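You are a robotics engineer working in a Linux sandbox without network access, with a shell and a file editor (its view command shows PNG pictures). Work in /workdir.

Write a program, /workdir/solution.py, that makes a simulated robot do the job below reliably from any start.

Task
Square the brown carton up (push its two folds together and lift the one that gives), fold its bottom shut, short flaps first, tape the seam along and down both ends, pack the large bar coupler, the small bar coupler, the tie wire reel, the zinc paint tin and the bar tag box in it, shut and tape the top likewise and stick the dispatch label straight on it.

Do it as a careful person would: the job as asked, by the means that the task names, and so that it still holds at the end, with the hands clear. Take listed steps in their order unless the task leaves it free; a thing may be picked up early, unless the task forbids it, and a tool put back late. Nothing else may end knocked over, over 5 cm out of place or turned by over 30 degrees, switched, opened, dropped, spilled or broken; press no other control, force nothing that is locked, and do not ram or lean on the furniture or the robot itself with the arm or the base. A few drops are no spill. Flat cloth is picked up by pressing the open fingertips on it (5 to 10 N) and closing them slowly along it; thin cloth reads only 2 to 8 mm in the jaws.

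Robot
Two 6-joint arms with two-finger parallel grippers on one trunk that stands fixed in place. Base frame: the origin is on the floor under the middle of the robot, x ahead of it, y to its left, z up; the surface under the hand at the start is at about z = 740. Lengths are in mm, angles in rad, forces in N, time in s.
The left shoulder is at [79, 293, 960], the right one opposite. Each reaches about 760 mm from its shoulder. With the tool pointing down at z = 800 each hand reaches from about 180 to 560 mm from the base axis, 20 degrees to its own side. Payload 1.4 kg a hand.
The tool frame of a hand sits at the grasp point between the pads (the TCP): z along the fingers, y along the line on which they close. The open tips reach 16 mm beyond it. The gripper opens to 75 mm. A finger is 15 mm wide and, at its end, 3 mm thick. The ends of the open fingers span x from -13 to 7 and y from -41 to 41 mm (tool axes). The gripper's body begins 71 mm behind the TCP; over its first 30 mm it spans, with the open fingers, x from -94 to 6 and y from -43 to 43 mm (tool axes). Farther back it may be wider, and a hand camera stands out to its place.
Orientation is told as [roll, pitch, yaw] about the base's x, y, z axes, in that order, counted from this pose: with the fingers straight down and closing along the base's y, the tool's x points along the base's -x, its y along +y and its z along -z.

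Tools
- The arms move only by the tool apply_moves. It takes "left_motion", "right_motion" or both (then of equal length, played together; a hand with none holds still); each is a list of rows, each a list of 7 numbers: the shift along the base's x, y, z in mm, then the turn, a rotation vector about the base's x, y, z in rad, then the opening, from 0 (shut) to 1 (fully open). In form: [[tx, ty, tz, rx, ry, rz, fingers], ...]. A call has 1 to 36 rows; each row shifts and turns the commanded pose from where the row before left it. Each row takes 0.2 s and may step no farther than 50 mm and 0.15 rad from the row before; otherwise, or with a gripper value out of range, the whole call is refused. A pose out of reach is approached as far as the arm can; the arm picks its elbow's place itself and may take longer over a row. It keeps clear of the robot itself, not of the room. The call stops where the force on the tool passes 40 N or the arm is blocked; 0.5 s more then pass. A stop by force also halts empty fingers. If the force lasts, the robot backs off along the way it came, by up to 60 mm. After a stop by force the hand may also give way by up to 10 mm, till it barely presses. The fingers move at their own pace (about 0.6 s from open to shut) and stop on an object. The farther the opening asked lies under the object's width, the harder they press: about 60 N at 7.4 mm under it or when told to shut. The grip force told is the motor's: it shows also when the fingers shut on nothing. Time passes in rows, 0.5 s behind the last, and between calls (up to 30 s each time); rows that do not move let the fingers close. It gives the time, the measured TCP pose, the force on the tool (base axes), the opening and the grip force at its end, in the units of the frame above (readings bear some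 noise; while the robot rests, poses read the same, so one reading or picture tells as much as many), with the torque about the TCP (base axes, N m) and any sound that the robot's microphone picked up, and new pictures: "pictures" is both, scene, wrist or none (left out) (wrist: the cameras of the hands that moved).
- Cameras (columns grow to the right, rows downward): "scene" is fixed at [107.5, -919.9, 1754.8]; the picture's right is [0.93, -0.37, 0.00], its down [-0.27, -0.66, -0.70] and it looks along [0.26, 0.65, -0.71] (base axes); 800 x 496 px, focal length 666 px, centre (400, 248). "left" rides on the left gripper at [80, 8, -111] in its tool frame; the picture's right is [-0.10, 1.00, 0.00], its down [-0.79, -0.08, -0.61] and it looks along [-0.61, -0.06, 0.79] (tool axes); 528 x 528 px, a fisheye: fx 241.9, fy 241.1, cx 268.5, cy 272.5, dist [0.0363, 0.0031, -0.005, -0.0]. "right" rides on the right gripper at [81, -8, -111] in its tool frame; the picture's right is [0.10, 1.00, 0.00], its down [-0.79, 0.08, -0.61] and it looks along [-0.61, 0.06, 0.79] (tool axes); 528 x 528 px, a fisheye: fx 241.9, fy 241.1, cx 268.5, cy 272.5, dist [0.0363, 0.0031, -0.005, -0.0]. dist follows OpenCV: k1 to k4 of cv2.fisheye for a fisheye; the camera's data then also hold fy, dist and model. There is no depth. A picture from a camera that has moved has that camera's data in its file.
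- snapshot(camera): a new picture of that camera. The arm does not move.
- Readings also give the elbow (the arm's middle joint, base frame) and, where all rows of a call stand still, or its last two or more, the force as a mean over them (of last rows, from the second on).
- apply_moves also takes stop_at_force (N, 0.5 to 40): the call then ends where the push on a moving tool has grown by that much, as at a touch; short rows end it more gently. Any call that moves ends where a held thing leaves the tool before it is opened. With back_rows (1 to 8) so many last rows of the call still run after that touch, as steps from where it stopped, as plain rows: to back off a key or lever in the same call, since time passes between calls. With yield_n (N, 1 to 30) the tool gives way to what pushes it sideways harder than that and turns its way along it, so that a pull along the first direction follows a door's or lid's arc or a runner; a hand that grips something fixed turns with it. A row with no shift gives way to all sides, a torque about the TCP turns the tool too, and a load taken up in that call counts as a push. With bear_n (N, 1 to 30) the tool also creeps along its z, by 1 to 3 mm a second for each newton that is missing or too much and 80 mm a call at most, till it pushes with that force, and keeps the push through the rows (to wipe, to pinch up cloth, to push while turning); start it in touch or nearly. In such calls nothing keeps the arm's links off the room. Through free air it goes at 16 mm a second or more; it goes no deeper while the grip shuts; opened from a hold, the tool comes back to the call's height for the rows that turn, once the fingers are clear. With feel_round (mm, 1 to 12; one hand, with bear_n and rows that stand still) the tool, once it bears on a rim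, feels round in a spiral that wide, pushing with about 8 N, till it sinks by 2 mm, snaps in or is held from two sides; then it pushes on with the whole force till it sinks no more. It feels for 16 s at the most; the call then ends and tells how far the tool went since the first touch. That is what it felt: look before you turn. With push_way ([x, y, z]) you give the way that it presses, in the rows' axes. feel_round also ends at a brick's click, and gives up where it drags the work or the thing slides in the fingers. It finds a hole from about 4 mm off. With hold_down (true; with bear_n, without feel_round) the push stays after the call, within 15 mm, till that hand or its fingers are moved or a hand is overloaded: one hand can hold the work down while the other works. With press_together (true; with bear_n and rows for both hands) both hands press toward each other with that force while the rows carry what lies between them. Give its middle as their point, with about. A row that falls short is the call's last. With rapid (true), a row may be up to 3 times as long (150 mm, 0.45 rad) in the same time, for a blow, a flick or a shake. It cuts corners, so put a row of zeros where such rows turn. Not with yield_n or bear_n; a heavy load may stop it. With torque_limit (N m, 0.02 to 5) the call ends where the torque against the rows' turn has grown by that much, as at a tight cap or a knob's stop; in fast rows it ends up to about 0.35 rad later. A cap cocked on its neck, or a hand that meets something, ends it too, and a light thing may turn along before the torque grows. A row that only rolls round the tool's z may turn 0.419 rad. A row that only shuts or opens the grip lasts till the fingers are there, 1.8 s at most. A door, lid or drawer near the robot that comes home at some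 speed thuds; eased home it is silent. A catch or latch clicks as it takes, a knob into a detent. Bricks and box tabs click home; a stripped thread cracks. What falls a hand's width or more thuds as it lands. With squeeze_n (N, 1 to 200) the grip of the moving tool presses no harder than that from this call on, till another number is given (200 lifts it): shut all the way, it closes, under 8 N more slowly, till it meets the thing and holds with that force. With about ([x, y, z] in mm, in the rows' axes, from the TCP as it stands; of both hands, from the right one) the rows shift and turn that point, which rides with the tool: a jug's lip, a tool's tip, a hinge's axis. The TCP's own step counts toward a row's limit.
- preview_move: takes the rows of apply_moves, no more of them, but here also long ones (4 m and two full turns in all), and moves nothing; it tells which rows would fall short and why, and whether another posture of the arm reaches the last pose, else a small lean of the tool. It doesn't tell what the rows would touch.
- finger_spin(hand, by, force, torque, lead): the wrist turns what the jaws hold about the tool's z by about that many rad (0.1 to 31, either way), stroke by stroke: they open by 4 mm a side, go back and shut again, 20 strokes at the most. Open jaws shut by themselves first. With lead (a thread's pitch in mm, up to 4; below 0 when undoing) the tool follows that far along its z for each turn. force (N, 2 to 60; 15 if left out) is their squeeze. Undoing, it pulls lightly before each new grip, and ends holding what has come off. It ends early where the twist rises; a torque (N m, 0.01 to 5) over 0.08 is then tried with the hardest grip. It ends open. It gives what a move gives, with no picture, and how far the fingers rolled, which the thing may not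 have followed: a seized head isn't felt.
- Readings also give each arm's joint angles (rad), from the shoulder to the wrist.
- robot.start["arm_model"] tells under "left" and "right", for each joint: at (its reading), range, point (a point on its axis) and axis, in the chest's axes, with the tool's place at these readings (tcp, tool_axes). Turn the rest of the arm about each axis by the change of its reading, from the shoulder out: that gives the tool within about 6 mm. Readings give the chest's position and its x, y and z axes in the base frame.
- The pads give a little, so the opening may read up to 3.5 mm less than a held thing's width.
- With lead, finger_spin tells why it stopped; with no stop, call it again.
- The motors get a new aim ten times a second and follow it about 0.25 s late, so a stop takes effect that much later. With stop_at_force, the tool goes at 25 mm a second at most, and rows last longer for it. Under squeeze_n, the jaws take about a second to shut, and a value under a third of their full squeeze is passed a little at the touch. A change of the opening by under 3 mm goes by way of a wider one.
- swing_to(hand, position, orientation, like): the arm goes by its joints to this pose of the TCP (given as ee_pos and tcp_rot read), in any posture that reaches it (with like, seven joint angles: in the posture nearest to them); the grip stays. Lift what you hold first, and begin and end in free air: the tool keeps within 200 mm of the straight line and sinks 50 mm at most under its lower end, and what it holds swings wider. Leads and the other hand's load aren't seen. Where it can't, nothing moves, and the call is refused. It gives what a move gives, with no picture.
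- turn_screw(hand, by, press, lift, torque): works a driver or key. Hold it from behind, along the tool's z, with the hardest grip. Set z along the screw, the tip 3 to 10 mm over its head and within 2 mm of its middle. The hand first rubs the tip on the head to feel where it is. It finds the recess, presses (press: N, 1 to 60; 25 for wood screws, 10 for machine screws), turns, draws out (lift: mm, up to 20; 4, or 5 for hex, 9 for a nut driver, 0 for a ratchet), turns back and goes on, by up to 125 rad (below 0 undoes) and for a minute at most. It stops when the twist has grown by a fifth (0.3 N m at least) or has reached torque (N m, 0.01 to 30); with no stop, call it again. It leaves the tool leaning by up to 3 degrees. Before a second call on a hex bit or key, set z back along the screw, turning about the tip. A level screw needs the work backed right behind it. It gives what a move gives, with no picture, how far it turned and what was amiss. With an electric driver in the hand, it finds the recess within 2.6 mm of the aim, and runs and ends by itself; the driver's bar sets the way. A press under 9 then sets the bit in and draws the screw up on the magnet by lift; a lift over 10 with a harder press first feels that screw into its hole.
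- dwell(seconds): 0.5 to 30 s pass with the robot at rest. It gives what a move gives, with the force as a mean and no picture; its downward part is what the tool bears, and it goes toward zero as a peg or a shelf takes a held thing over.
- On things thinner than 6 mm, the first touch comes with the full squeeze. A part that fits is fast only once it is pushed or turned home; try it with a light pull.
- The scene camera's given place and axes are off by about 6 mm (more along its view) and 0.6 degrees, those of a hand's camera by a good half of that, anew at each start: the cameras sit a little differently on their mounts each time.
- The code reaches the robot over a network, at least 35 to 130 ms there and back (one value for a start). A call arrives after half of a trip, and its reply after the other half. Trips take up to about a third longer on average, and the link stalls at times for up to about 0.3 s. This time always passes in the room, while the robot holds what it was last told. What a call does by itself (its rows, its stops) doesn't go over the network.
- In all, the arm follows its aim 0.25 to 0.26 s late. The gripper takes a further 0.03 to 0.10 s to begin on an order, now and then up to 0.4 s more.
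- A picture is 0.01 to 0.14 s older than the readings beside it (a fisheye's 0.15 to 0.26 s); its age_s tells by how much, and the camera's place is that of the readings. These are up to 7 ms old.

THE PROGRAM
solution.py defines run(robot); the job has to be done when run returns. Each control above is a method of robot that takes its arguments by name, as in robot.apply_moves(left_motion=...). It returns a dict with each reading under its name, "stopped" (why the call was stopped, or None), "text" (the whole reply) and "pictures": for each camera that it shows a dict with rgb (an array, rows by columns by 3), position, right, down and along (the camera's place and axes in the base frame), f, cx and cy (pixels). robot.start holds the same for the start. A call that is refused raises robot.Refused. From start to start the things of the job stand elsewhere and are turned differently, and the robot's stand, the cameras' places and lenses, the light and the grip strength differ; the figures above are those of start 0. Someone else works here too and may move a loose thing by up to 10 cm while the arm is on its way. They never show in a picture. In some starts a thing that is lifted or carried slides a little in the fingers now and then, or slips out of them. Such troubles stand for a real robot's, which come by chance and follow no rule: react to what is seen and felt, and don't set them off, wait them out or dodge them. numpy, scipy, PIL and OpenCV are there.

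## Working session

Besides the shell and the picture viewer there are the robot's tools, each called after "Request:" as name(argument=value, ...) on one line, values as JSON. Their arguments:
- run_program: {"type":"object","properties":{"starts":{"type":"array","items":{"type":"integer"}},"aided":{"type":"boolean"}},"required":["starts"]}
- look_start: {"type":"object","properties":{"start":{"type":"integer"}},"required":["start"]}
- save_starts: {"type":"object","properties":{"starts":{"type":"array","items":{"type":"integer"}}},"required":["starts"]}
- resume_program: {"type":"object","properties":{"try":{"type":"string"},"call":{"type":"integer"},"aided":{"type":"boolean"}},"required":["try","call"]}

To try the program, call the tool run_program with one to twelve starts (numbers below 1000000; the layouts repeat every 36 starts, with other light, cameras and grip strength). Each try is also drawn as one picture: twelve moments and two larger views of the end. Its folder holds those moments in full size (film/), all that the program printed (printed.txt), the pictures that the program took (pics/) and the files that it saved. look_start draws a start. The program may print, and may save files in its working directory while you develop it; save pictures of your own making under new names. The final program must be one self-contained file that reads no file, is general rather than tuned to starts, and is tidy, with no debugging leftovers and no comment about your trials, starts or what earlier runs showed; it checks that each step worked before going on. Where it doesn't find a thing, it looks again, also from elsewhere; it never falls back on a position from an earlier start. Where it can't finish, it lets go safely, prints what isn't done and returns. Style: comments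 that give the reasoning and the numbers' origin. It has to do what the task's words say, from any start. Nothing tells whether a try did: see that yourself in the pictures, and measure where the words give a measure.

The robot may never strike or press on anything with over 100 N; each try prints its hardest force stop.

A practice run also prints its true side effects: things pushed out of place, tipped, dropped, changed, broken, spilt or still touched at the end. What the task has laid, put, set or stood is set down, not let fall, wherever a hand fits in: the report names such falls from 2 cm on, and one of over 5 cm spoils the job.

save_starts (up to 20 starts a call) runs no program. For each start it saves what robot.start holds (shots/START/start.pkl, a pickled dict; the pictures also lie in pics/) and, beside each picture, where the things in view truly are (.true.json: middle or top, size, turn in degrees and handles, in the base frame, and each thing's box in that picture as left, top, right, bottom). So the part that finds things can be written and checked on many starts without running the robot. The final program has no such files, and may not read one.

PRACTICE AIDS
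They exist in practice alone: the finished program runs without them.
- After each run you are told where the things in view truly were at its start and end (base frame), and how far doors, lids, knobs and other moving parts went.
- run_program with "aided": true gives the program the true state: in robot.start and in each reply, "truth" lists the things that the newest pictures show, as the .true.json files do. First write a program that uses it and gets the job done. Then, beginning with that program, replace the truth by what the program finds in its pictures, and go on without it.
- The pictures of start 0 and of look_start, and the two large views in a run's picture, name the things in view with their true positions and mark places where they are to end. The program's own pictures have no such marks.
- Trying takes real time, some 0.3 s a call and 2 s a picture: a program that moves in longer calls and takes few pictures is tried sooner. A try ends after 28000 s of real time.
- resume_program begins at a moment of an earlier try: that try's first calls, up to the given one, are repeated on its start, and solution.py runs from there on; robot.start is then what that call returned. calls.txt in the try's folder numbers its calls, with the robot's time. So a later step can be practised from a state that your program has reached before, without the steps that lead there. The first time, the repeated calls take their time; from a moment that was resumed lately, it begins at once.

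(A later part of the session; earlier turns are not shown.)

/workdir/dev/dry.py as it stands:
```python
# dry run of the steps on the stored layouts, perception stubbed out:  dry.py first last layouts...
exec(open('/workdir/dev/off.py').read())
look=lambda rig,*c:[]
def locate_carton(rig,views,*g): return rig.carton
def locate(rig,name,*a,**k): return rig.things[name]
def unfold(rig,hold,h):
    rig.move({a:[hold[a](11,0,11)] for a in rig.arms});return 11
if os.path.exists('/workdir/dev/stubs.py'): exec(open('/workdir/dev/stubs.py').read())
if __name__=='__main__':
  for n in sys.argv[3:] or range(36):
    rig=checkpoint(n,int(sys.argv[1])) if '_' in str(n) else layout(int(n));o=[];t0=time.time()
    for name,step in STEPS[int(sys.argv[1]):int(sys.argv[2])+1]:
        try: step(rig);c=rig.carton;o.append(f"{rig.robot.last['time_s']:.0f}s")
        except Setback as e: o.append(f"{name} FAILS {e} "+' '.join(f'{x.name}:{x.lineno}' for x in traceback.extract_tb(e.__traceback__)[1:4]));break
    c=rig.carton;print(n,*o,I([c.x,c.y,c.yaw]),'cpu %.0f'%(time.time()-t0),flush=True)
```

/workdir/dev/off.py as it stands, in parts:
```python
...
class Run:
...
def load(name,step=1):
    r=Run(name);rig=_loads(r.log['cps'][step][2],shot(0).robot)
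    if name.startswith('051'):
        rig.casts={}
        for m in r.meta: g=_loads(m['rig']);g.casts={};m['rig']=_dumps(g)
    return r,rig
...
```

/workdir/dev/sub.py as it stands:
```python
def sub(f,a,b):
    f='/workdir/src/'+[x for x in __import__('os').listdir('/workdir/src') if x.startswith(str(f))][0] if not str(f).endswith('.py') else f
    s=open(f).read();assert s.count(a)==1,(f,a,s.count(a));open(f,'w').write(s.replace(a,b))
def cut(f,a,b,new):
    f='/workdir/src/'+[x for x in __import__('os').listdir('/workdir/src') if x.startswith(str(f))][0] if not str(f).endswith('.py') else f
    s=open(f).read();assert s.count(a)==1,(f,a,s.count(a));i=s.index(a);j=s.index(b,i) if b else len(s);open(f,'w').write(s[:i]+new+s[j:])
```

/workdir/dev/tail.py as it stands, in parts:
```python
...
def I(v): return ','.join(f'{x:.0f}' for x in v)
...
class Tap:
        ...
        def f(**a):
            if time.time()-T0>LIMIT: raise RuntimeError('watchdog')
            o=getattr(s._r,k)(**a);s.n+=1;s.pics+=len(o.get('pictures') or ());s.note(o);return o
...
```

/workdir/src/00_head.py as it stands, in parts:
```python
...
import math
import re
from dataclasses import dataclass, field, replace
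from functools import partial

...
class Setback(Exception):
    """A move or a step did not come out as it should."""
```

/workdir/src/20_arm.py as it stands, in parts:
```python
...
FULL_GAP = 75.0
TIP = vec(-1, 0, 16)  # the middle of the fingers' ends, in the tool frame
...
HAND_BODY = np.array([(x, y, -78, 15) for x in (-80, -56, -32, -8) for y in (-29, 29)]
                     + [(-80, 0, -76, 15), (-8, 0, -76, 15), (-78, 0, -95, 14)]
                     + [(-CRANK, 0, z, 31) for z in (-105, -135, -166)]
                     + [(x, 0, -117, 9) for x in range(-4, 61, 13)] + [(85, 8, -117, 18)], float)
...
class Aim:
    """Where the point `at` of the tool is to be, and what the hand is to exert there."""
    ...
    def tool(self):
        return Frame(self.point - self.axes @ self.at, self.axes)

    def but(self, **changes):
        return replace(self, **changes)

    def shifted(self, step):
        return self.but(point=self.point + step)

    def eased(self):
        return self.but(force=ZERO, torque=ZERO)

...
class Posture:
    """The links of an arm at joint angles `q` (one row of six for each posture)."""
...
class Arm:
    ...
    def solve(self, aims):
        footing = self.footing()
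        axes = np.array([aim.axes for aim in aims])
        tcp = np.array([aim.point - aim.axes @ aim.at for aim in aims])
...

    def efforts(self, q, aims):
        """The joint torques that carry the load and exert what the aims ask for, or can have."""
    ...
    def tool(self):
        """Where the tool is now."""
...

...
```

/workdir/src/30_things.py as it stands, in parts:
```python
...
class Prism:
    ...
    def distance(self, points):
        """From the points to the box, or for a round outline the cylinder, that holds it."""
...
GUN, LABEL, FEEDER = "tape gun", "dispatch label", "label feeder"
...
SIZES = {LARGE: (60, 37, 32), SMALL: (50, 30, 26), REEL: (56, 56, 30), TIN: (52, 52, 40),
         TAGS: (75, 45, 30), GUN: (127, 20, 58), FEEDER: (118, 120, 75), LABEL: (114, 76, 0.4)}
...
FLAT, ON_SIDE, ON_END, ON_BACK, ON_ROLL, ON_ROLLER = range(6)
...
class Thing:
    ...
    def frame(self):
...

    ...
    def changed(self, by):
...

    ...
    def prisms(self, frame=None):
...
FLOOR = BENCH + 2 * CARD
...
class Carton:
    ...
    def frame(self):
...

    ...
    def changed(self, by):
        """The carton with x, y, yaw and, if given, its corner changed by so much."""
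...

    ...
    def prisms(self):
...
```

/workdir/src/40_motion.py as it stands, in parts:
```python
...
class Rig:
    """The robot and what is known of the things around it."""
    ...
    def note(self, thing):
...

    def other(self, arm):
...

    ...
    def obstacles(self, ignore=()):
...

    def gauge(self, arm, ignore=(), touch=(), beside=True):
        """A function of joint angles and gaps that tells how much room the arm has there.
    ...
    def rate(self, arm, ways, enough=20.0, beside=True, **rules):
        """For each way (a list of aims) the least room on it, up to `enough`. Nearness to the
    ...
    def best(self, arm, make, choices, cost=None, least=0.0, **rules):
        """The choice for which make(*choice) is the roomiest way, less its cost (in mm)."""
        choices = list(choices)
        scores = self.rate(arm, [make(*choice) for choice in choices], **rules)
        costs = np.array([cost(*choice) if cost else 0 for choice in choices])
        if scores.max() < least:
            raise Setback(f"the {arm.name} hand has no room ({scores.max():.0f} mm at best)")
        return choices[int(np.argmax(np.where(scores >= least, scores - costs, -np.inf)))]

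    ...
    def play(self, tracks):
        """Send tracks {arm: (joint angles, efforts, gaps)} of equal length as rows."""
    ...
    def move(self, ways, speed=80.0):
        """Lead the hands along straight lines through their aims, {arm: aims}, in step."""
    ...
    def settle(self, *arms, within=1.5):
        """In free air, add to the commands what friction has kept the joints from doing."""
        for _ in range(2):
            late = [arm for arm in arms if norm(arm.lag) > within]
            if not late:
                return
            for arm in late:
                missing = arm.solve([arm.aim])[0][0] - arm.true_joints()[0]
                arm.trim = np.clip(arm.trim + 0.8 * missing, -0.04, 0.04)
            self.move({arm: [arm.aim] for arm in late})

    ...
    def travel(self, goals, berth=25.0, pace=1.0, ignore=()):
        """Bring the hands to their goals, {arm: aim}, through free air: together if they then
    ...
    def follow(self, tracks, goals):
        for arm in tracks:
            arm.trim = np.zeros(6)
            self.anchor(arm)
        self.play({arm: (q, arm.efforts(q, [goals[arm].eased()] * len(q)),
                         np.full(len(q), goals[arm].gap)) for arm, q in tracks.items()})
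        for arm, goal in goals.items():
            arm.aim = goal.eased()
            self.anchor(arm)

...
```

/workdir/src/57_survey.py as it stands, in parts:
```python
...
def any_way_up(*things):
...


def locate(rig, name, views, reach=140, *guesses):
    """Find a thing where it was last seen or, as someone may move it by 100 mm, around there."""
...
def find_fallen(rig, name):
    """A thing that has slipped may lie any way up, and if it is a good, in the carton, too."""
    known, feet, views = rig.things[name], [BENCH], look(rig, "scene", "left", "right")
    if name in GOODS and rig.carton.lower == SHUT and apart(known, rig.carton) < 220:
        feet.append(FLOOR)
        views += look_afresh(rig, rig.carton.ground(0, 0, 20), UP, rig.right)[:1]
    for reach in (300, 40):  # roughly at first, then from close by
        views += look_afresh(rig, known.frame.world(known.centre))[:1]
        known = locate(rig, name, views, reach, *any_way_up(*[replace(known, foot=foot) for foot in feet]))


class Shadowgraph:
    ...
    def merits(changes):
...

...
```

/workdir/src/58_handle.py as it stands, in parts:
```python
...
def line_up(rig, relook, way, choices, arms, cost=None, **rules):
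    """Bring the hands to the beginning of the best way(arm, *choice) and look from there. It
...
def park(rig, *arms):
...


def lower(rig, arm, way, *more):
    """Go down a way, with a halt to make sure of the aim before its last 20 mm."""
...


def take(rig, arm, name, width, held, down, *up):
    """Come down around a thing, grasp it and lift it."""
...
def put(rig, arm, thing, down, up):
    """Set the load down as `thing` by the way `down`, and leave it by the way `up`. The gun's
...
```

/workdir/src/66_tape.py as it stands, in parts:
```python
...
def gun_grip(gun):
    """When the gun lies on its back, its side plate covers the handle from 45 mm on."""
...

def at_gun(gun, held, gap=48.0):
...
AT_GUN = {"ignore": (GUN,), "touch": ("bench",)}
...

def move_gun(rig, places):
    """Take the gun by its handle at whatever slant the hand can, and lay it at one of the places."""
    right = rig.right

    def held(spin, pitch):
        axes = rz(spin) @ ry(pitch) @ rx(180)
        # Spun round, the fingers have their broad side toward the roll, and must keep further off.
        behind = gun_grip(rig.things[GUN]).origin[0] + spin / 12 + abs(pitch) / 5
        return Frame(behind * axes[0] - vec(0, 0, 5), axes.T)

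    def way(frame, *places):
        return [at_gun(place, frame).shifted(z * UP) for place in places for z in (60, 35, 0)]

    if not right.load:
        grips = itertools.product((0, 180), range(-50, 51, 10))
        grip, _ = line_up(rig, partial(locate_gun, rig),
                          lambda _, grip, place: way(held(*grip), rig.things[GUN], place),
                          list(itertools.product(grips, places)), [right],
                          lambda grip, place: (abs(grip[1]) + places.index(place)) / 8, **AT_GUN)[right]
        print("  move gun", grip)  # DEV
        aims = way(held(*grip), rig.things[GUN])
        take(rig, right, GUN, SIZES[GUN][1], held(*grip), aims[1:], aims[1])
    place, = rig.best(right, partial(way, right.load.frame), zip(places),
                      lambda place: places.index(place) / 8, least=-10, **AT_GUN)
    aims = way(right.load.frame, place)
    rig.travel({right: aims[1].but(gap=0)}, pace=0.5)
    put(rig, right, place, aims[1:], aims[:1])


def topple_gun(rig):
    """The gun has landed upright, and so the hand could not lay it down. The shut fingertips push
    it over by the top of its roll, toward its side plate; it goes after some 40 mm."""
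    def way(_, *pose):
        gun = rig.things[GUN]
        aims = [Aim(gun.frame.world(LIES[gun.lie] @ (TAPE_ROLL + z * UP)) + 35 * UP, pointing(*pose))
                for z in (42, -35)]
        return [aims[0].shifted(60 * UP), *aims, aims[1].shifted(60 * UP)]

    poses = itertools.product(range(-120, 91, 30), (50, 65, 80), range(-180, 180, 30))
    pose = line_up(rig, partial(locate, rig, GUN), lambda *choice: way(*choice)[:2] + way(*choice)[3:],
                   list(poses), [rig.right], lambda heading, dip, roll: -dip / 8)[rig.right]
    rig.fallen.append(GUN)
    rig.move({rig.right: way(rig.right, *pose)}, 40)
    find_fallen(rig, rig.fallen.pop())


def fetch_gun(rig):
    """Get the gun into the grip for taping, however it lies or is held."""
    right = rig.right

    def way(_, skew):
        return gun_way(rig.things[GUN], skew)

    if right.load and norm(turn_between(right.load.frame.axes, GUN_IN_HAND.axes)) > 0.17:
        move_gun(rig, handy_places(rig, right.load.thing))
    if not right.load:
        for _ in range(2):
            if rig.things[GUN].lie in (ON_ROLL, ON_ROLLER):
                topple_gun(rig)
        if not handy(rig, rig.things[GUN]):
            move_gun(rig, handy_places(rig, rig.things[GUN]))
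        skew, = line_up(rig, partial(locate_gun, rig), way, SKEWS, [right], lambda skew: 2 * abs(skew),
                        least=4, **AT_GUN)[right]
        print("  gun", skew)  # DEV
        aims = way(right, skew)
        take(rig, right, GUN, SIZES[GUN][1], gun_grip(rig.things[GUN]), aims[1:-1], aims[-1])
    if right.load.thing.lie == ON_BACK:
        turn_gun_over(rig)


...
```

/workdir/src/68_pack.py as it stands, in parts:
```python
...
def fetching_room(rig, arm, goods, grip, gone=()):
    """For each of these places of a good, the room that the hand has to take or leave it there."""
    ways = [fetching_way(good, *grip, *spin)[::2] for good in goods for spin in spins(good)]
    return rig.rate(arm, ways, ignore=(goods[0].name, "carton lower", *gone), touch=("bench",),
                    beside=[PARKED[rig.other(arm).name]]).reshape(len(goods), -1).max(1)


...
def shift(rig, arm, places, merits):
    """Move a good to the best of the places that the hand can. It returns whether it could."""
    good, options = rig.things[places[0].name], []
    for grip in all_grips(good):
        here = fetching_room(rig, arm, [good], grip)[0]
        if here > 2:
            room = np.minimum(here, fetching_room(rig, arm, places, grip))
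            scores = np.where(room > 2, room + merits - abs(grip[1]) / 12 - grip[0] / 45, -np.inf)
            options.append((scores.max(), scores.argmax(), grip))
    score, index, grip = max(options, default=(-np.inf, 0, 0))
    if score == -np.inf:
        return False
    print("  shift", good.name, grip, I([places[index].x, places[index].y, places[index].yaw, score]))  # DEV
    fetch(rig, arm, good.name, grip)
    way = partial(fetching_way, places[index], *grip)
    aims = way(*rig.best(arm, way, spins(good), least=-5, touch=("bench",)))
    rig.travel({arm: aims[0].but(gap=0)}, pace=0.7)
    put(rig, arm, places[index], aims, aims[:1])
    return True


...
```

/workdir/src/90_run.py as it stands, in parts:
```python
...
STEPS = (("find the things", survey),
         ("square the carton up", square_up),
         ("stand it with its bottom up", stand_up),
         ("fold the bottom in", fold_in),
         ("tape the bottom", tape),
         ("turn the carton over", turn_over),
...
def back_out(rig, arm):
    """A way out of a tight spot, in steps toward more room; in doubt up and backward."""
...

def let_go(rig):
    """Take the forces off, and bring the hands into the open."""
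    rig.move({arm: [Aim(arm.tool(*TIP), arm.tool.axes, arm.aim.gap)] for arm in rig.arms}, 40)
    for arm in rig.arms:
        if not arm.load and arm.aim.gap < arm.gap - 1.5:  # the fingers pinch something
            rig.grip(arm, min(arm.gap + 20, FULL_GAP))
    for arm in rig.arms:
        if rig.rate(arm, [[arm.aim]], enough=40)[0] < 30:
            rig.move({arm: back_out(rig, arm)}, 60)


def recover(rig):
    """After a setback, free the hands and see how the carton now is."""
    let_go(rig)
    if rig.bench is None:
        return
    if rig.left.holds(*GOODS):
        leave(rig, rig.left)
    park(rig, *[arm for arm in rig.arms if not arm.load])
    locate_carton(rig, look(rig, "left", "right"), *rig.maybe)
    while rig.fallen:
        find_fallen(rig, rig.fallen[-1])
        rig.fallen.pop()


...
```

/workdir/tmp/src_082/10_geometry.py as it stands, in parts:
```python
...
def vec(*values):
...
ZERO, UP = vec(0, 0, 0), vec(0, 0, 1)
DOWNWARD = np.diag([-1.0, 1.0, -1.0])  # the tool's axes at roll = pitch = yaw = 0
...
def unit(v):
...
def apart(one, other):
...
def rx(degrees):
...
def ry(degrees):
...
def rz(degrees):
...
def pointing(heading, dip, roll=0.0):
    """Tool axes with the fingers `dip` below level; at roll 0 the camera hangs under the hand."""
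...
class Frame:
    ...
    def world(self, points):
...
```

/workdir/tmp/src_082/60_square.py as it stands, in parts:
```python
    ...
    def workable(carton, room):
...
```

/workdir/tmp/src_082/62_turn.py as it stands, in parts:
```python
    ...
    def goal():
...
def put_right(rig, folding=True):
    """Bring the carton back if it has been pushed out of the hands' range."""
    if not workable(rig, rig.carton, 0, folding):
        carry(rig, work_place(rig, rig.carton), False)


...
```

```bash
cd /workdir; cat dev/off.py; cat tmp/t7.py; cat dev/tail.py
```

```text
"""offline helpers: exec(open('/workdir/dev/off.py').read())"""
import os; os.environ['OPENBLAS_NUM_THREADS']='1'
import glob,json
from PIL import Image
for _f in sorted(glob.glob('/workdir/src/*.py'))+['/workdir/dev/tail.py']: exec(compile(open(_f).read(),_f,'exec'))
LIMIT=1e9
class Fake:
    class Refused(Exception): pass
    def __init__(s,start): s.start=dict(start); s.o={k:v for k,v in start.items() if k not in('pictures','arm_model')}; s.o['time_s']=0
    def apply_moves(s,**k):
        o=dict(s.o);n=0
        for h in('left','right'):
            p=np.array(o[h+'_ee_pos']);R=Rotation.from_euler('xyz',o[h+'_tcp_rot']).as_matrix()
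            for r in k.get(h+'_motion',[]):
                assert norm(r[:3])<50 and norm(r[3:6])<0.15,r
                p=p+r[:3];R=rotation(r[3:6])@R;o[h+'_finger_gap']=r[6]*75;n=len(k[h+'_motion'])
            o[h+'_ee_pos']=p;o[h+'_tcp_rot']=Rotation.from_matrix(R).as_euler('xyz')
        o['time_s']=round(o['time_s']+n*.2+.6,1);s.o=o;return o
    def snapshot(s,camera): return {'pictures':{camera:s.start['pictures'][camera]}}
    def dwell(s,seconds): return s.o
    def swing_to(s,**k): return s.o
def shot(n):
    global RIG
    RIG=Rig(Tap(Fake(pickle.load(open(f'/workdir/shots/{n}/start.pkl','rb')))));return RIG
class Run:
    def __init__(s,name):
        s.dir=f'/workdir/runs/{name}';s.log=pickle.load(open(s.dir+'/log.pkl','rb'));s.meta=s.log['views'];s.files={}
        for c in('left','right','scene'):
            fs=sorted(glob.glob(f'{s.dir}/pics/*_{c}.png'),key=lambda f:int(os.path.basename(f).split('_')[0]));ms=[i for i,m in enumerate(s.meta) if m['camera']==c]
            s.files.update(zip(ms,fs[len(fs)-len(ms):]))
    def rig(s,i): return _loads(s.meta[i]['rig'],shot(0).robot)
    def view(s,i,rig=None):
        f=s.files[i];p=json.load(open(f.replace('.png','.json')));p['rgb']=np.array(Image.open(f).convert('RGB'))
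        assert int(p['rgb'][::7,::7].sum())==s.meta[i]['sum'],f
        r=_loads(s.meta[i]['rig']);v=View.__new__(View);_vi(v,r,s.meta[i]['camera'],p)
        if rig: v.place(rig)
        v.index=i;return v
def draw(view,prisms,others=(),im=None,col=(255,0,255),spacing=6):
    im=view.rgb.copy() if im is None else im
    for u in view.outline(prisms,others,spacing)[2]: im[int(round(u[1])),int(round(u[0]))]=col
    return im
def mont(ims,cols,w,names=None,out='/workdir/tmp/a.png'):
    ims=[cv2.resize(i,(w,int(i.shape[0]*w/i.shape[1])),interpolation=cv2.INTER_AREA) for i in ims];h=max(i.shape[0] for i in ims)
    M=np.full((h*((len(ims)-1)//cols+1),w*cols,3),255,np.uint8)
    for k,i in enumerate(ims):
        if names: cv2.putText(i,str(names[k]),(2,12),0,.45,(255,255,0))
        M[k//cols*h:k//cols*h+i.shape[0],k%cols*w:k%cols*w+w]=i
    Image.fromarray(M).save(out)
def true_thing(T,name):
    t=T.get(name)
    if not t: return None
    off={LARGE:90,SMALL:90,TAGS:0,REEL:0,TIN:0,FEEDER:-90,LABEL:-90,GUN:0}[name]
    return Thing(name,t['centre'][0],t['centre'][1],t['yaw']+off,t['foot_top_z'][0])
def crop(v,p,mm,im=None,out=120):
    u=v.project(p);h=mm*v.lens['f']/norm(p-v.frame.origin);k=out/2/h
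    return cv2.warpAffine(v.rgb if im is None else im,np.array([[k,0,out/2-k*u[0]],[0,k,out/2-k*u[1]]]),(out,out),flags=cv2.INTER_CUBIC),(lambda px:(px-u)*k+out/2)
def cropdraw(v,prisms,mm,out=120,others=(),spacing=8,centre=None):
    im,f=crop(v,prisms[0].frame.origin if centre is None else centre,mm,out=out)
    for u in f(v.outline(prisms,others,spacing)[2]): cv2.circle(im,(int(round(u[0])),int(round(u[1]))),1 if out>150 else 0,(255,0,255),-1)
    return im
def load(name,step=1):
    r=Run(name);rig=_loads(r.log['cps'][step][2],shot(0).robot)
    if name.startswith('051'):
        rig.casts={}
        for m in r.meta: g=_loads(m['rig']);g.casts={};m['rig']=_dumps(g)
    return r,rig
import inspect
_s=open('/workdir/src/50_vision.py').read();_s=_s[_s.index('def fit('):_s.index('def hand_cameras')]
exec(_s.replace('def fit(','def fit_size(').replace("np.array([f.axes for f in frames])","np.array([p.frame.axes*p.extent/o.extent for p,o in zip(model(trial),prisms)])"))
def layout(n):
    rig=shot(n);rig.things,rig.bench,rig.fixtures=_loads(pickle.load(open('/workdir/tmp/lay2.pkl','rb'))[n]);return rig
def checkpoint(name,step):
    global RIG
    rig=load(name,step)[1];f=rig.robot._r
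    for a in rig.arms:
        p=Posture(a.side,a.sent[None]);f.o[a.name+'_ee_pos']=p.tcp[0];f.o[a.name+'_tcp_rot']=Rotation.from_matrix(p.axes[0]@DOWNWARD).as_euler('xyz')
    RIG=rig;return rig
__name__='x';exec(open('/workdir/dev/dry.py').read())
def find_fallen(rig,name): rig.note(replace(rig.things[GUN],lie=FLAT))
for lie,x,y,yaw in((ON_ROLL,498,-640,90),(ON_ROLL,400,-450,-60),(ON_ROLLER,380,-500,0),(ON_BACK,356,-657,104),(ON_BACK,500,-400,-150),(FLAT,520,-450,170)):
    rig=layout(0);rig.note(Carton(440,-137,6,False,90,SHUT));rig.gun_home=rig.things[GUN];rig.note(replace(rig.things[GUN],lie=lie,x=x,y=y,yaw=yaw));park(rig,*rig.arms)
    try: return_gun(rig);print('OK',rig.robot.last['time_s'])
    except Setback as e: print('FAIL',e,[f'{x.name}:{x.lineno}' for x in traceback.extract_tb(e.__traceback__)[1:]])


# ---- development harness (never part of the final file) ----
import io, os, pickle, sys, time, traceback, base64, zlib
np.set_printoptions(precision=1, suppress=True, linewidth=220)
def I(v): return ','.join(f'{x:.0f}' for x in v)
class _P(pickle.Pickler):
    def persistent_id(s,o):
        if isinstance(o,Tap): return '@robot'
        if isinstance(o,type) and globals().get(o.__name__) is o and o.__module__==Rig.__module__: return o.__name__
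def _dumps(o):
    f=io.BytesIO();_P(f).dump(o);return f.getvalue()
def _loads(b,robot=None):
    u=pickle.Unpickler(io.BytesIO(b));u.persistent_load=lambda k:robot if k=='@robot' else globals()[k];return u.load()
TRUTH={};T0=time.time();LIMIT=900
class Tap:
    def __init__(s,robot,n=0):
        s._r=robot;s.start=robot.start;s.Refused=robot.Refused;s.n=n;s.log=[];s.last=robot.start;s.pics=0;s.note(robot.start)
    def note(s,o):
        for t in o.get('truth') or []: TRUTH[t['name'].replace('brown carton ','')]=dict(t,call=s.n)
        if 'left_ee_pos' in o: s.last=o
        odd={x:y for x,y in o.items() if x not in('stopped','text','time_s','truth','pictures','chest position','chest axes','arm_model','taken','stops so far') and not x.startswith(('left_','right_')) and 'joints allow' not in x}
        if odd or o.get('stopped'): print('   **',s.n,o.get('stopped') or '',str(odd)[:260])
    def __getattr__(s,k):
        def f(**a):
            if time.time()-T0>LIMIT: raise RuntimeError('watchdog')
            o=getattr(s._r,k)(**a);s.n+=1;s.pics+=len(o.get('pictures') or ());s.note(o);return o
        return f
VERBOSE=False;VIEWS=[];FRIC=[];RESUMES=[];HOOK=None;UPTO=SPAN=99;RIG=None
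_play=Rig.play
def _play2(s,tracks,**k):
    before={a:a.sent for a in tracks}
    _play(s,tracks,**k)
    for a,(q,e,g) in tracks.items(): FRIC.append((a.name,s.robot.n,np.vstack([before[a],a.commands(q,e)+a.trim])[-12:],a.read,e[-1]))
Rig.play=_play2
def tell(rig,*arms,tag=''):
    for a in arms or rig.arms: print(f' {rig.robot.n} {tag} {a.name[0]} at',I(a.tool(*a.aim.at)),'lag',I(a.lag),I(np.degrees(turn_between(a.aim.axes,a.tool.axes))),'F',I(rig.robot.last[a.name+'_wrist_force']),f'gap {a.gap:.1f}')
_move=Rig.move
def _move2(s,ways,*a,**k):
    _move(s,ways,*a,**k)
    if VERBOSE: tell(s,*ways,tag=sys._getframe(1).f_code.co_name)
Rig.move=_move2
_vi=View.__init__
def _vi2(s,rig,camera,picture):
    _vi(s,rig,camera,picture)
    VIEWS.append(dict(camera=camera,call=rig.robot.n,pos=np.array(picture['position']),sum=int(s.rgb[::7,::7].sum()),rig=_dumps(rig),truth=dict(TRUTH)))
View.__init__=_vi2
def hinges():
    return ' '.join(f"{''.join(w[0] for w in n.split())}={t['now']:.0f}{'' if t['call']>=RIG.robot.n-3 else '?'}" for n,t in sorted(TRUTH.items(),key=lambda a:a[0].split()[::-1]) if 'now' in t)
def true_carton():
    c=TRUTH.get('brown carton')
    if not c: return None
    d=rz(c['yaw']+90)[:,0];d*=np.sign(d@(vec(*c['centre'])-RIG.carton.frame.origin));return I([*(vec(*c['centre'])-86.7*d)[:2],wrap(c['yaw']+90,180),c['tilt']])
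def peek(*cams):
    look(RIG,*(cams or['scene']));c=TRUTH.get('brown carton',{});print('      truth',true_carton(),hinges())
def failed(rig,e):
    print('SETBACK',rig.robot.n,e,[f'{x.name}:{x.lineno}' for x in traceback.extract_tb(e.__traceback__)[1:]]);tell(rig);peek('left','right','scene');sys.stdout.flush()
def run(robot):
    global RIG,UPTO
    so=sys.stdout;sys.stdout=f=open('out.txt','w');cps={};t0=time.time()
    try:
        broken=False
        if RESUMES and robot.start.get('time_s',1)>0:
            now=robot.start if 'left_ee_pos' in robot.start else robot.dwell(seconds=.5);fresh=Rig(Tap(type('S',(),dict(start=now,Refused=Exception))))
            broken,(first,n,blob,tr)=min([(b,pickle.loads(zlib.decompress(base64.b64decode(r)))) for b,r in RESUMES],key=lambda c:sum(norm(a.read-b.read) for a,b in zip(_loads(c[1][2]).arms,fresh.arms)))
            UPTO=min(UPTO,first+SPAN);TRUTH.update(tr);tap=Tap(robot,n);rig=_loads(blob,tap)
            for k,v in fresh.__dict__.items(): rig.__dict__.setdefault(k,v)
            tap.n+='left_ee_pos' not in robot.start
        else: first=0;tap=Tap(robot);rig=Rig(tap)
        RIG=rig
        for i in range(first,min(UPTO,len(STEPS))+1):
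            cps[i]=(i,tap.n,_dumps(rig),dict(TRUTH))
            print(f'== {i}',STEPS[i][0] if i<len(STEPS) else 'END','call',tap.n,'t',tap.last.get('time_s'),'pics',tap.pics,'cpu %.0f wall %.0f'%(time.process_time(),time.time()-t0));f.flush()
            if HOOK: HOOK(rig,i)
            if broken and i==first: recover(rig)
            if i<min(UPTO,len(STEPS)) and not carry_out(rig,*STEPS[i]): print('GAVE UP',STEPS[i][0]);finish(rig,False);break
            if i==len(STEPS): finish(rig,True);print('ALL DONE')
    except Setback as e:
        print('SETBACK',e,[f'{x.name}:{x.lineno}' for x in traceback.extract_tb(e.__traceback__)[1:]]);tell(rig);peek('left','right','scene')
    except Exception: traceback.print_exc(file=f)
    finally:
        pickle.dump(dict(cps=cps,views=VIEWS,fric=FRIC,truth=TRUTH),open('log.pkl','wb'));f.close();sys.stdout=so
def _ss(s,d):
    if 'name' in d: d=dict(d);d['thing']=Thing(d.pop('name'),0,0,0)
    s.__dict__.update(d)
Load.__setstate__=_ss
```

```bash
cd /workdir; cp -r src tmp/src_084; cat > tmp/e.py <<'EOF'
exec(open('/workdir/dev/sub.py').read())
sub('00','import re\n','import re\nfrom contextlib import suppress\n')
cut(90,'def let_go(rig):','def recover','''def let_go(rig):
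    """Take the forces off, and bring the hands into the open, as far as that goes."""
    with suppress(Setback):
        rig.move({arm: [Aim(arm.tool(*TIP), arm.tool.axes, arm.aim.gap)] for arm in rig.arms}, 40)
    for arm in rig.arms:
        with suppress(Setback):
            if not arm.load and arm.aim.gap < arm.gap - 1.5:  # the fingers pinch something
                rig.grip(arm, min(arm.gap + 20, FULL_GAP))
    for arm in rig.arms * 2:
        with suppress(Setback):
            if rig.rate(arm, [[arm.aim]], enough=40)[0] < 30:
                rig.move({arm: back_out(rig, arm)}, 60)


''')
sub(40,'''        self.play({arm: (q, arm.efforts(q, [goals[arm].eased()] * len(q)),
                         np.full(len(q), goals[arm].gap)) for arm, q in tracks.items()})
''','''        # Fingers shut only half way there, where they cannot pinch what they have just left.
        self.play({arm: (q, arm.efforts(q, [goals[arm].eased()] * len(q)),
                         np.maximum(goals[arm].gap, arm.aim.gap * (np.arange(len(q)) < len(q) // 2)))
                   for arm, q in tracks.items()})
''')
open('/workdir/src/58_handle.py','a').write('''

def shove(rig, arm, name, steps, rise):
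    """Push a good, or the gun by its roll, with the shut fingertips, at `rise` above its middle.
    `steps` maps the ways (x, y) by which it might be pushed to their merits."""
    def way(_, step, *pose):
        body, step = rig.things[name].prisms()[name == GUN], vec(*step, 0)
        behind = ((body.frame.origin - body.hull()) @ unit(step)).max()
        touch = Aim(body.frame.origin - behind * unit(step) + rise * UP, pointing(*pose))
        first = touch.shifted(-18 * unit(step))
        return [first.shifted(60 * UP), first, touch.shifted(step), first.shifted(step + 60 * UP)]

    choices = list(itertools.product(steps, range(-90, 91, 30), (35, 55, 75), range(-90, 91, 45)))
    free = rig.rate(arm, [way(arm, *choice)[2:] for choice in choices], ignore=(name, "carton lower"),
                    touch=("bench",)) > 0 if choices else []
    if not any(free):
        raise Setback(f"the {arm.name} hand cannot get at the {name}")
    choice = line_up(rig, partial(locate, rig, name), lambda *choice: way(*choice)[:2],
                     list(itertools.compress(choices, free)), [arm],
                     lambda step, heading, dip, roll: -steps[step] - dip / 20,
                     ignore=("carton lower",), touch=("bench",))[arm]
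    print("  shove", name, I(choice[0]), choice[1:], I([steps[choice[0]], max(steps.values())]))  # DEV
    aims = way(arm, *choice)
    rig.fallen.append(name)
    lower(rig, arm, [aims[0], aims[1].shifted(30 * UP), aims[1]], *aims[2:])
    find_fallen(rig, name)


def free_up(rig, arm, name, room):
    """Shove a thing out of a corner, or into reach, until room(thing) is enough for a grip."""
    for _ in range(3):
        thing = rig.things[name]
        if thing.foot >= FLOOR or room(thing) > 2:
            return
        hull = np.vstack([prism.hull() for prism in thing.prisms()])

        def clear(step):
            return min(shape.distance(hull + step).min() for shape in rig.obstacles((name,)))

        steps = [length * rz(bearing)[:, 0] for length in (40, 80) for bearing in range(0, 360, 30)]
        park(rig, rig.other(arm))
        shove(rig, arm, name, {tuple(step[:2]): room(thing.changed(step)) for step in steps
                               if min(clear(step / 2), clear(step)) > min(clear(ZERO), 0) - 2
                               and rig.bench.distance(thing.frame.world(thing.centre) + step) < -40}, -4)
''')
cut(66,'def move_gun(rig, places):','def fetch_gun','''def slanted(gun, spin, pitch):
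    """A grip on the handle that does for carrying only. Spun round, the fingers have their broad
    side toward the roll, and must keep further from it."""
    axes = rz(spin) @ ry(pitch) @ rx(180)
    behind = gun_grip(gun).origin[0] + spin / 12 + abs(pitch) / 5
    return Frame(behind * axes[0] - vec(0, 0, 5), axes.T)


def move_gun(rig, places):
    """Take the gun by its handle at whatever slant the hand can, and lay it at one of the places."""
    right = rig.right

    def way(held, *places):
        return [at_gun(place, held).shifted(z * UP) for place in places for z in (60, 35, 0)]

    def room(gun):
        return rig.rate(right, [way(slanted(gun, *grip), gun) for grip in grips], beside=False,
                        **AT_GUN).max() - 3

    if not right.load:
        gun, body = rig.things[GUN], HAND_BODY * vec(1, right.side, 1, 1)
        grips = [grip for grip in itertools.product((0, 180), range(-50, 51, 10))
                 if all((prism.distance(body[:, :3]) > body[:, 3] + 8).all()
                        for prism in gun.prisms(slanted(gun, *grip)))]
        free_up(rig, right, GUN, room)
        grip, _ = line_up(rig, partial(locate_gun, rig),
                          lambda _, grip, place: way(slanted(gun, *grip), rig.things[GUN], place),
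                          list(itertools.product(grips, places)), [right],
                          lambda grip, place: (abs(grip[1]) + places.index(place)) / 8, **AT_GUN)[right]
        print("  move gun", grip, len(grips))  # DEV
        aims = way(slanted(gun, *grip), rig.things[GUN])
        take(rig, right, GUN, SIZES[GUN][1], slanted(gun, *grip), aims[1:], aims[1])
    place, = rig.best(right, partial(way, right.load.frame), zip(places),
                      lambda place: places.index(place) / 8, least=-10, **AT_GUN)
    aims = way(right.load.frame, place)
    rig.travel({right: aims[1].but(gap=0)}, pace=0.5)
    put(rig, right, place, aims[1:], aims[:1])


def topple_gun(rig):
    """If the gun has landed upright, the hand could not lay it down. So it is pushed over by the
    top of its roll, toward its side plate; it goes after some 40 mm."""
    for _ in range(2):
        gun = rig.things[GUN]
        if gun.lie in (ON_ROLL, ON_ROLLER):
            shove(rig, rig.right, GUN, {tuple(-60 * gun.prisms()[1].frame.axes[:2, 2]): 0}, 35)


''')
sub(66,'''        for _ in range(2):
            if rig.things[GUN].lie in (ON_ROLL, ON_ROLLER):
                topple_gun(rig)
''','''        topple_gun(rig)
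''')
sub(57,'''*any_way_up(*[replace(known, foot=foot) for foot in feet]))
''','''*any_way_up(*[replace(known, foot=foot) for foot in feet]))
    rig.fallen = [other for other in rig.fallen if other != name]
''')
sub(90,'''    while rig.fallen:
        find_fallen(rig, rig.fallen[-1])
        rig.fallen.pop()
''','''    for name in sorted(set(rig.fallen)):
        find_fallen(rig, name)
''')
sub(62,'if not workable(rig, rig.carton, 0, folding):','if not workable(rig, rig.carton, 0 if folding else 3, folding):')
sub(68,'''    good, options = rig.things[places[0].name], []
''','''    free_up(rig, arm, places[0].name, partial(best_room, rig, arm))
    good, options = rig.things[places[0].name], []
''')
EOF
python3 tmp/e.py; cat dev/stubs.py; dev/s 084_start5 ; dev/s 084_start9;dev/s 084_start10; dev/s 084_start13; dev/s 084_start3
```

```text
peek=lambda *a:None
_g=Rig.grasp
def _g2(s,arm,thing,width,*a,**k):
    s.grip=lambda arm,gap,**o:(setattr(arm,'gap',width),setattr(arm,'aim',arm.aim.but(gap=0)));_g(s,arm,thing,width,*a,**k);del s.grip
Rig.grasp=_g2
check_gun=check_tape=lambda rig:None
Arm.lag=property(lambda s:ZERO)
search=lambda *a:(-1,0,None);TRUTH['inside top']=dict(centre=0,yaw=0)
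fit_label=lambda views,frame,*a:frame
_t=Rig.take
def _t2(s,reply):
    g=[a.gap for a in s.arms];_t(s,reply)
    for a,x in zip(s.arms,g):
        if a.load and a.gap<10: a.gap=x
Rig.take=_t2
# 084_start5
 43 the tie wire reel has slipped out of the fingers [square_up:1907, make_room:2750, shift:2729, travel:930, follow:951, 
 273 the tie wire reel has slipped out of the fingers [pack:2853, take_up:2837, pass_on:2821, shift:2726, fetch:2685, take:1750, 
 315 the tie wire reel has slipped out of the fingers [pack:2855, line_up:1716, travel:930, follow:951, 
 338 the bar tag box is in the way [pack:2853, take_up:2837, pass_on:2809, make_room:2751]
 347 the bar tag box is in the way [pack:2853, take_up:2837, pass_on:2809, make_room:2751]
 355 the bar tag box is in the way [pack:2853, take_up:2837, pass_on:2809, make_room:2751]
 363 the bar tag box is in the way [pack:2853, take_up:2837, pass_on:2809, make_room:2751]
 371 the bar tag box is in the way [pack:2853, take_up:2837, pass_on:2809, make_room:2751]
 379 the bar tag box is in the way [pack:2853, take_up:2837, pass_on:2809, make_room:2751]
GAVE UP pack the tie wire reel
12:19
# 084_start9
 249 the fingers have missed the large bar coupler [pack:2853, take_up:2838, fetch:2685, take:1748, grasp:838]
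 290 the large bar coupler has slipped out of the fingers [pack:2855, line_up:1716, travel:930, follow:951, 
 324 the large bar coupler cannot be passed to the right hand [pack:2853, take_up:2837, pass_on:2823]
 404 the tie wire reel has slipped out of the fingers [pack:2853, take_up:2837, pass_on:2821, shift:2726, fetch:2685, take:1750, 
 427 the tie wire reel cannot be passed to the right hand [pack:2853, take_up:2837, pass_on:2823]
 436 the tie wire reel cannot be passed to the right hand [pack:2853, take_up:2837, pass_on:2823]
 444 the tie wire reel cannot be passed to the right hand [pack:2853, take_up:2837, pass_on:2823]
 452 the tie wire reel cannot be passed to the right hand [pack:2853, take_up:2837, pass_on:2823]
 460 the tie wire reel cannot be passed to the right hand [pack:2853, take_up:2837, pass_on:2823]
 468 the tie wire reel cannot be passed to the right hand [pack:2853, take_up:2837, pass_on:2823]
 476 the tie wire reel cannot be passed to the right hand [pack:2853, take_up:2837, pass_on:2823]
GAVE UP pack the tie wire reel
12:19
# 084_start10
 149 (right hand): the arm was blocked [tape:2611, return_gun:2535, lay_gun:2526, travel:930, follow:951, 
 160 right hand  (row 30: joint 6 at its end (1 is at the shoulder); short by 7.0 mm and 0.052 rad) [tape:2611, return_gun:2535, lay_gun:2526, travel:930, follow:951, 
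 164 right hand  (row 1: joint 6 at its end (1 is at the shoulder); short by 18.0 mm and 0.052 rad) [recover:3070, let_go:3059, 
 168 right hand  (row 1: joint 6 at its end (1 is at the shoulder); short by 19.0 mm and 0.052 rad) [recover:3070, let_go:3059, 
 404 the tape gun has slipped out of the fingers [tape:2609, run_gun:2580, travel:930, follow:951, 
 425 the right hand has no room (-331 mm at best) [tape:2609, run_gun:2579, fetch_gun:2460, move_gun:2415, line_up:1713, best:725]
 442 the right hand has no room (-331 mm at best) [tape:2609, run_gun:2579, fetch_gun:2460, move_gun:2415, line_up:1713, best:725]
 452 the right hand has no room (-331 mm at best) [tape:2609, run_gun:2579, fetch_gun:2460, move_gun:2415, line_up:1713, best:725]
 461 the right hand has no room (-331 mm at best) [tape:2609, run_gun:2579, fetch_gun:2460, move_gun:2415, line_up:1713, best:725]
 470 the right hand has no room (-331 mm at best) [tape:2609, run_gun:2579, fetch_gun:2460, move_gun:2415, line_up:1713, best:725]
 478 the right hand has no room (-331 mm at best) [tape:2609, run_gun:2579, fetch_gun:2460, move_gun:2415, line_up:1713, best:725]
 487 the right hand has no room (-331 mm at best) [tape:2609, run_gun:2579, fetch_gun:2460, move_gun:2415, line_up:1713, best:725]
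GAVE UP tape the top
12:19
# 084_start13
 126 the tape gun has slipped out of the fingers [tape:2609, run_gun:2580, travel:930, follow:951, 
 169 a finger has come down on the tape gun [tape:2609, run_gun:2579, fetch_gun:2460, move_gun:2421, take:1747]
 199 a finger has come down on the tape gun [tape:2609, run_gun:2579, fetch_gun:2460, move_gun:2421, take:1747]
 226 a finger has come down on the tape gun [tape:2609, run_gun:2579, fetch_gun:2460, move_gun:2421, take:1747]
 254 a finger has come down on the tape gun [tape:2609, run_gun:2579, fetch_gun:2460, move_gun:2421, take:1747]
 281 a finger has come down on the tape gun [tape:2609, run_gun:2579, fetch_gun:2460, move_gun:2421, take:1747]
 308 a finger has come down on the tape gun [tape:2609, run_gun:2579, fetch_gun:2460, move_gun:2421, take:1747]
 337 a finger has come down on the tape gun [tape:2609, run_gun:2579, fetch_gun:2460, move_gun:2421, take:1747]
GAVE UP tape the bottom
12:19
# 084_start3
 154 the tape gun has slipped out of the fingers [tape:2609, run_gun:2580, travel:930, follow:951, 
 158 (right hand): the held thing left the tool [recover:3070, let_go:3059, 
 180 the carton does not look as it should [recover:3076, locate_carton:1689]
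 202 the carton does not look as it should [recover:3076, locate_carton:1689]
 222 the carton does not look as it should [recover:3076, locate_carton:1689]
 242 the carton does not look as it should [recover:3076, locate_carton:1689]
 263 the carton does not look as it should [recover:3076, locate_carton:1689]
 284 the carton does not look as it should [recover:3076, locate_carton:1689]
GAVE UP tape the bottom
12:19
```

```bash
cd /workdir; cat > tmp/e.py <<'EOF'
exec(open('/workdir/dev/sub.py').read())
sub(40,'''        """The choice for which make(*choice) is the roomiest way, less its cost (in mm)."""
''','''        """The choice for which make(*choice) is the roomiest way, less its cost (in mm). Once a
        step has failed twice, chance has a growing say, so that it is tried in other ways."""
''')
sub(40,'''for choice in choices])
        if scores.max() < least:''','''for choice in choices])
        costs = costs + 1.5 * max(self.attempt - 1, 0) * self.random.random(len(costs))
        if scores.max() < least:''')
EOF
python3 tmp/e.py
cat >> dev/stubs.py <<'EOF'
def find_fallen(rig,name):
    c=sys._getframe(1).f_locals.get('choice');t=rig.things[name];rig.fallen=[]
    if c: rig.note(replace(t.changed((*c[0],0)),lie=FLAT if t.lie>ON_BACK else t.lie))
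def at_view(name,i):
    global RIG
    rig=Run(name).rig(i);f=rig.robot._r
    for a in rig.arms:
        p=Posture(a.side,a.sent[None]);f.o[a.name+'_ee_pos']=p.tcp[0];f.o[a.name+'_tcp_rot']=Rotation.from_matrix(p.axes[0]@DOWNWARD).as_euler('xyz')
    RIG=rig;rig.attempt=0;return rig
EOF
sed -i '2d' tmp/t7.py
cat > tmp/t1.py <<'EOF'
__name__='x';exec(open('/workdir/dev/dry.py').read())
for n,step in (('084_start5',8),('084_start9',8),('084_start10',12),('084_start13',4)):
    rig=at_view(n,-1);rig.fallen=[];t0=time.time();print(n,[(t.name[:5],I([t.x,t.y,t.yaw]),getattr(t,'lie',0)) for t in rig.things.values()])
    try: let_go(rig);park(rig,*rig.arms);STEPS[step][1](rig);print('OK',time.time()-t0)
    except Setback as e: print('FAIL',e,[f'{x.name}:{x.lineno}' for x in traceback.extract_tb(e.__traceback__)[1:]])
EOF
python3 tmp/t1.py > tmp/r0.txt 2>&1 & python3 tmp/t7.py 2>&1 | tail -40; wait; cat tmp/r0.txt
```

```text
  shove tape gun 60,-0 (0, 35, 0) 0,0
  shove tape gun -69,-40 (-60, 55, 0) 17,17
  move gun (0, 30) 13
  grasp tape gun 20.0 of 20
  gun 0
  grasp tape gun 20.0 of 20
  gun back 0,0
OK 49.0
  shove tape gun -52,-30 (-90, 55, -45) 0,0
  gun -34
  grasp tape gun 20.0 of 20
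  gun back 0,0
OK 40.0
  shove tape gun 0,60 (30, 55, 45) 0,0
  gun 38
  grasp tape gun 20.0 of 20
  gun back 0,0
OK 29.8
  gun 0
  grasp tape gun 20.0 of 20
  grasp tape gun 20.0 of 20
  grasp tape gun 20.0 of 20
  gun back 0,0
OK 63.8
  gun 0
  grasp tape gun 20.0 of 20
  grasp tape gun 20.0 of 20
  grasp tape gun 20.0 of 20
  gun back 0,0
OK 60.4
  gun 0
  grasp tape gun 20.0 of 20
  gun back 0,0
OK 23.8
084_start5 [('carto', '449,-137,4', 0), ('label', '572,71,180', 0), ('bar t', '486,188,-1', 0), ('zinc ', '305,219,0', 0), ('tape ', '361,-615,14', 0), ('large', '442,-234,4', 0), ('small', '487,-112,96', 0), ('tie w', '505,166,178', 1)]
  shove bar tag box -40,-69 (-60, 55, 0) 18,20
  shift bar tag box (0, -36) 480,240,-46,13
  grasp bar tag box 45.0 of 45
  shove tie wire reel 69,40 (30, 55, -45) 20,20
  shift tie wire reel (0, -24) 360,80,150,38
  grasp tie wire reel 30.0 of 30
  grasp tie wire reel 30.0 of 30
  stow tie wire reel 12 50,-43,0,125,23,-9,-6,-10
OK 7.736802577972412
084_start9 [('carto', '442,-133,6', 0), ('label', '653,132,193', 0), ('bar t', '496,142,44', 0), ('zinc ', '557,255,0', 0), ('tape ', '478,-603,11', 0), ('large', '438,-230,99', 2), ('small', '475,-109,95', 0), ('tie w', '537,51,0', 0)]
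  shove tie wire reel 40,0 (-60, 55, 0) -4,14
  shove tie wire reel 40,-69 (-30, 55, 0) 3,14
  shift tie wire reel (0, -48) 380,80,0,19
  grasp tie wire reel 56.0 of 56
  grasp tie wire reel 56.0 of 56
  stow tie wire reel 8 50,-43,0,127,21,-11,-9,1
OK 6.488767385482788
084_start10 [('carto', '453,-135,6', 0), ('label', '582,124,181', 0), ('large', '451,-232,7', 0), ('small', '485,-113,93', 0), ('tie w', '507,-173,134', 0), ('zinc ', '438,-186,92', 0), ('bar t', '431,-123,97', 0), ('tape ', '712,-477,116', 0)]
  shove tape gun -40,69 (30, 35, 45) -383,11
  shove tape gun -40,69 (60, 35, 0) -19,17
FAIL the right hand has no room (-23 mm at best) ['tape:363', 'run_gun:333', 'fetch_gun:214', 'move_gun:178', 'free_up:101', 'shove:77', 'line_up:11', 'best:158']
084_start13 [('carto', '435,-96,12', 0), ('label', '682,220,180', 0), ('bar t', '689,343,-9', 0), ('tie w', '459,416,0', 0), ('zinc ', '481,312,0', 0), ('small', '362,367,-0', 0), ('large', '511,200,-62', 0), ('tape ', '617,-476,105', 0)]
  shove tape gun -40,-69 (-30, 75, 0) 17,17
  move gun (0, 30) 13
  grasp tape gun 20.0 of 20
  gun 0
  grasp tape gun 20.0 of 20
  shut (30, 45)
  steady 13 -10,42,-22,44,-29
  roller 22,-149,40
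  roller 24,-114,112
  roller -7,-75,54
  roller -1,142,60
  roller -1,174,39
  gun back 0,0
OK 13.84143352508545
```

```bash
cd /workdir; cat > tmp/e.py <<'EOF'
exec(open('/workdir/dev/sub.py').read())
cut(58,'def shove(','',
'''def shove(rig, arm, name, steps):
    """Push a good, or the gun by its roll, with the shut fingertips 15 mm below its top.
    `steps` maps the ways (x, y) by which it might be pushed to their merits."""
    def way(_, step, *pose):
        body, step = rig.things[name].prisms()[name == GUN], vec(*step, 0)
        hull = body.hull() - body.frame.origin
        touch = Aim(body.frame.origin + (hull @ unit(step)).min() * unit(step)
                    + (hull[:, 2].max() - 15) * UP, pointing(*pose))
        first = touch.shifted(-18 * unit(step))
        return [first.shifted(45 * UP), first, touch.shifted(step), first.shifted(step + 45 * UP)]

    choices = list(itertools.product(steps, range(-90, 91, 20), (30, 42, 55, 75), range(-180, 180, 45)))
    free = rig.rate(arm, [way(arm, *choice)[2:] for choice in choices], ignore=(name, "carton lower"),
                    touch=("bench",)) > 0 if choices else []
    if not any(free):
        raise Setback(f"the {arm.name} hand cannot get at the {name}")
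    choice = line_up(rig, partial(locate, rig, name), lambda *choice: way(*choice)[:2],
                     list(itertools.compress(choices, free)), [arm],
                     lambda step, heading, dip, roll: -steps[step] - dip / 20,
                     ignore=("carton lower",), touch=("bench",))[arm]
    print("  shove", name, I(choice[0]), choice[1:], I([steps[choice[0]], max(steps.values())]))  # DEV
    rig.fallen.append(name)
    rig.settle(arm, within=2)
    rig.move({arm: way(arm, *choice)}, 40)
    find_fallen(rig, name)


def free_up(rig, arm, name, room):
    """Shove a thing out of a corner, or into reach, until room(thing) is enough for a grip."""
    for _ in range(3):
        thing = rig.things[name]
        if thing.foot >= FLOOR or room(thing) > 2:
            return
        hull = np.vstack([prism.hull() for prism in thing.prisms()])

        def clear(step):
            return min(shape.distance(hull + step).min() for shape in rig.obstacles((name,)))

        steps = [length * rz(bearing)[:, 0] for length in (40, 80) for bearing in range(0, 360, 30)]
        park(rig, rig.other(arm))
        shove(rig, arm, name, {tuple(step[:2]): room(thing.changed(step)) for step in steps
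                               if min(clear(step / 2), clear(step)) > min(clear(ZERO), 0) - 2
                               and rig.bench.distance(thing.frame.world(thing.centre) + step) < -40})
''')
sub(66,': 0}, 35)',': 0})')
sub(57,'''    rig.fallen = [other for''','''    for good in rig.loose:
        if good.name != name and apart(good, known) < 110:  # it may have been knocked aside
            locate(rig, good.name, views, 70)
    rig.fallen = [other for''')
EOF
python3 tmp/e.py
python3 tmp/t1.py > tmp/r0.txt 2>&1 & python3 tmp/t7.py 2>&1 | grep -E "shove|OK|FAIL|Err"; wait; grep -E "shove|OK|FAIL|Err|shift|move" tmp/r0.txt
```

```text
  shove tape gun 60,-0 (-10, 42, 0) 0,0
  shove tape gun -69,-40 (-70, 55, 0) 17,17
OK 48.4
  shove tape gun -52,-30 (-90, 55, -180) 0,0
OK 38.0
  shove tape gun 0,60 (50, 55, -180) 0,0
OK 28.8
OK 63.8
OK 60.4
OK 23.8
  shove bar tag box -40,-69 (-90, 75, -180) 18,20
  shift bar tag box (0, -36) 480,240,-46,13
  shove tie wire reel 69,40 (10, 75, 135) 20,20
  shift tie wire reel (0, -24) 360,80,150,38
OK 12.05980658531189
  shove tie wire reel -20,-35 (-50, 42, 45) 6,14
  shift tie wire reel (0, -48) 380,80,0,22
FAIL the left hand has no room (-4 mm at best) ['pack:239', 'take_up:223', 'pass_on:207', 'shift:112', 'fetch:66', 'line_up:11', 'best:158']
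  shove tape gun -40,69 (30, 42, 0) -383,11
  shove tape gun -69,-40 (-10, 75, 90) 17,17
  move gun (0, 30) 13
FAIL the right arm finds no free way ['tape:363', 'run_gun:333', 'fetch_gun:214', 'move_gun:189', 'travel:369', 'route:342']
  shove tape gun -69,-40 (-30, 75, -135) 17,17
  move gun (0, 20) 13
OK 18.36331605911255
```

```bash
cd /workdir; cat > tmp/e.py <<'EOF'
exec(open('/workdir/dev/sub.py').read())
sub(68,'*spin)[::2] for good','*spin) for good')
EOF
python3 tmp/e.py; cat > tmp/t2.py <<'EOF'
__name__='x';exec(open('/workdir/dev/dry.py').read())
_r=Rig.route
def r2(s,arm,goal,berth,**k):
    try: return _r(s,arm,goal,berth,**k)
    except Setback:
        q,sp=arm.solve([arm.aim,goal]);np.set_printoptions(precision=2);print(q,sp,arm.aim.point,goal.point,s.gauge(arm,**k)(q,0),s.bench.distance(np.array([arm.aim.point,goal.point])),s.other(arm).aim.point);raise
Rig.route=r2
for n,step in (('084_start9',8),('084_start10',12)):
    rig=at_view(n,-1);rig.fallen=[];t0=time.time()
    try: let_go(rig);park(rig,*rig.arms);STEPS[step][1](rig);print('OK',time.time()-t0)
    except Setback as e: print('FAIL',e,[f'{x.name}:{x.lineno}' for x in traceback.extract_tb(e.__traceback__)[1:]])
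EOF
python3 tmp/t2.py
```

```text
  shove tie wire reel -40,0 (-50, 42, 45) 14,14
  shift tie wire reel (0, -36) 380,80,0,31
  grasp tie wire reel 56.0 of 56
  grasp tie wire reel 56.0 of 56
  stow tie wire reel 8 50,-43,0,128,22,-9,-10,3
OK 6.892698287963867
  shove tape gun -40,69 (30, 42, 0) -383,11
  shove tape gun -69,-40 (-10, 75, 90) 17,17
  move gun (0, 30) 13
  grasp tape gun 20.0 of 20
[[-0.14  0.98  1.12  0.73  2.    0.9 ]
 [-0.21  0.97  1.13  1.08  2.1   1.64]] [0.78 0.42] [ 539.37 -353.53  804.  ] [ 524.5  -367.93  804.  ] [ 4.06 36.  ] [-412.63 -427.5 ] [ 389.17  290.18 1239.98]
FAIL the right arm finds no free way ['tape:363', 'run_gun:333', 'fetch_gun:214', 'move_gun:189', 'travel:369', 'r2:4', 'route:342']
```

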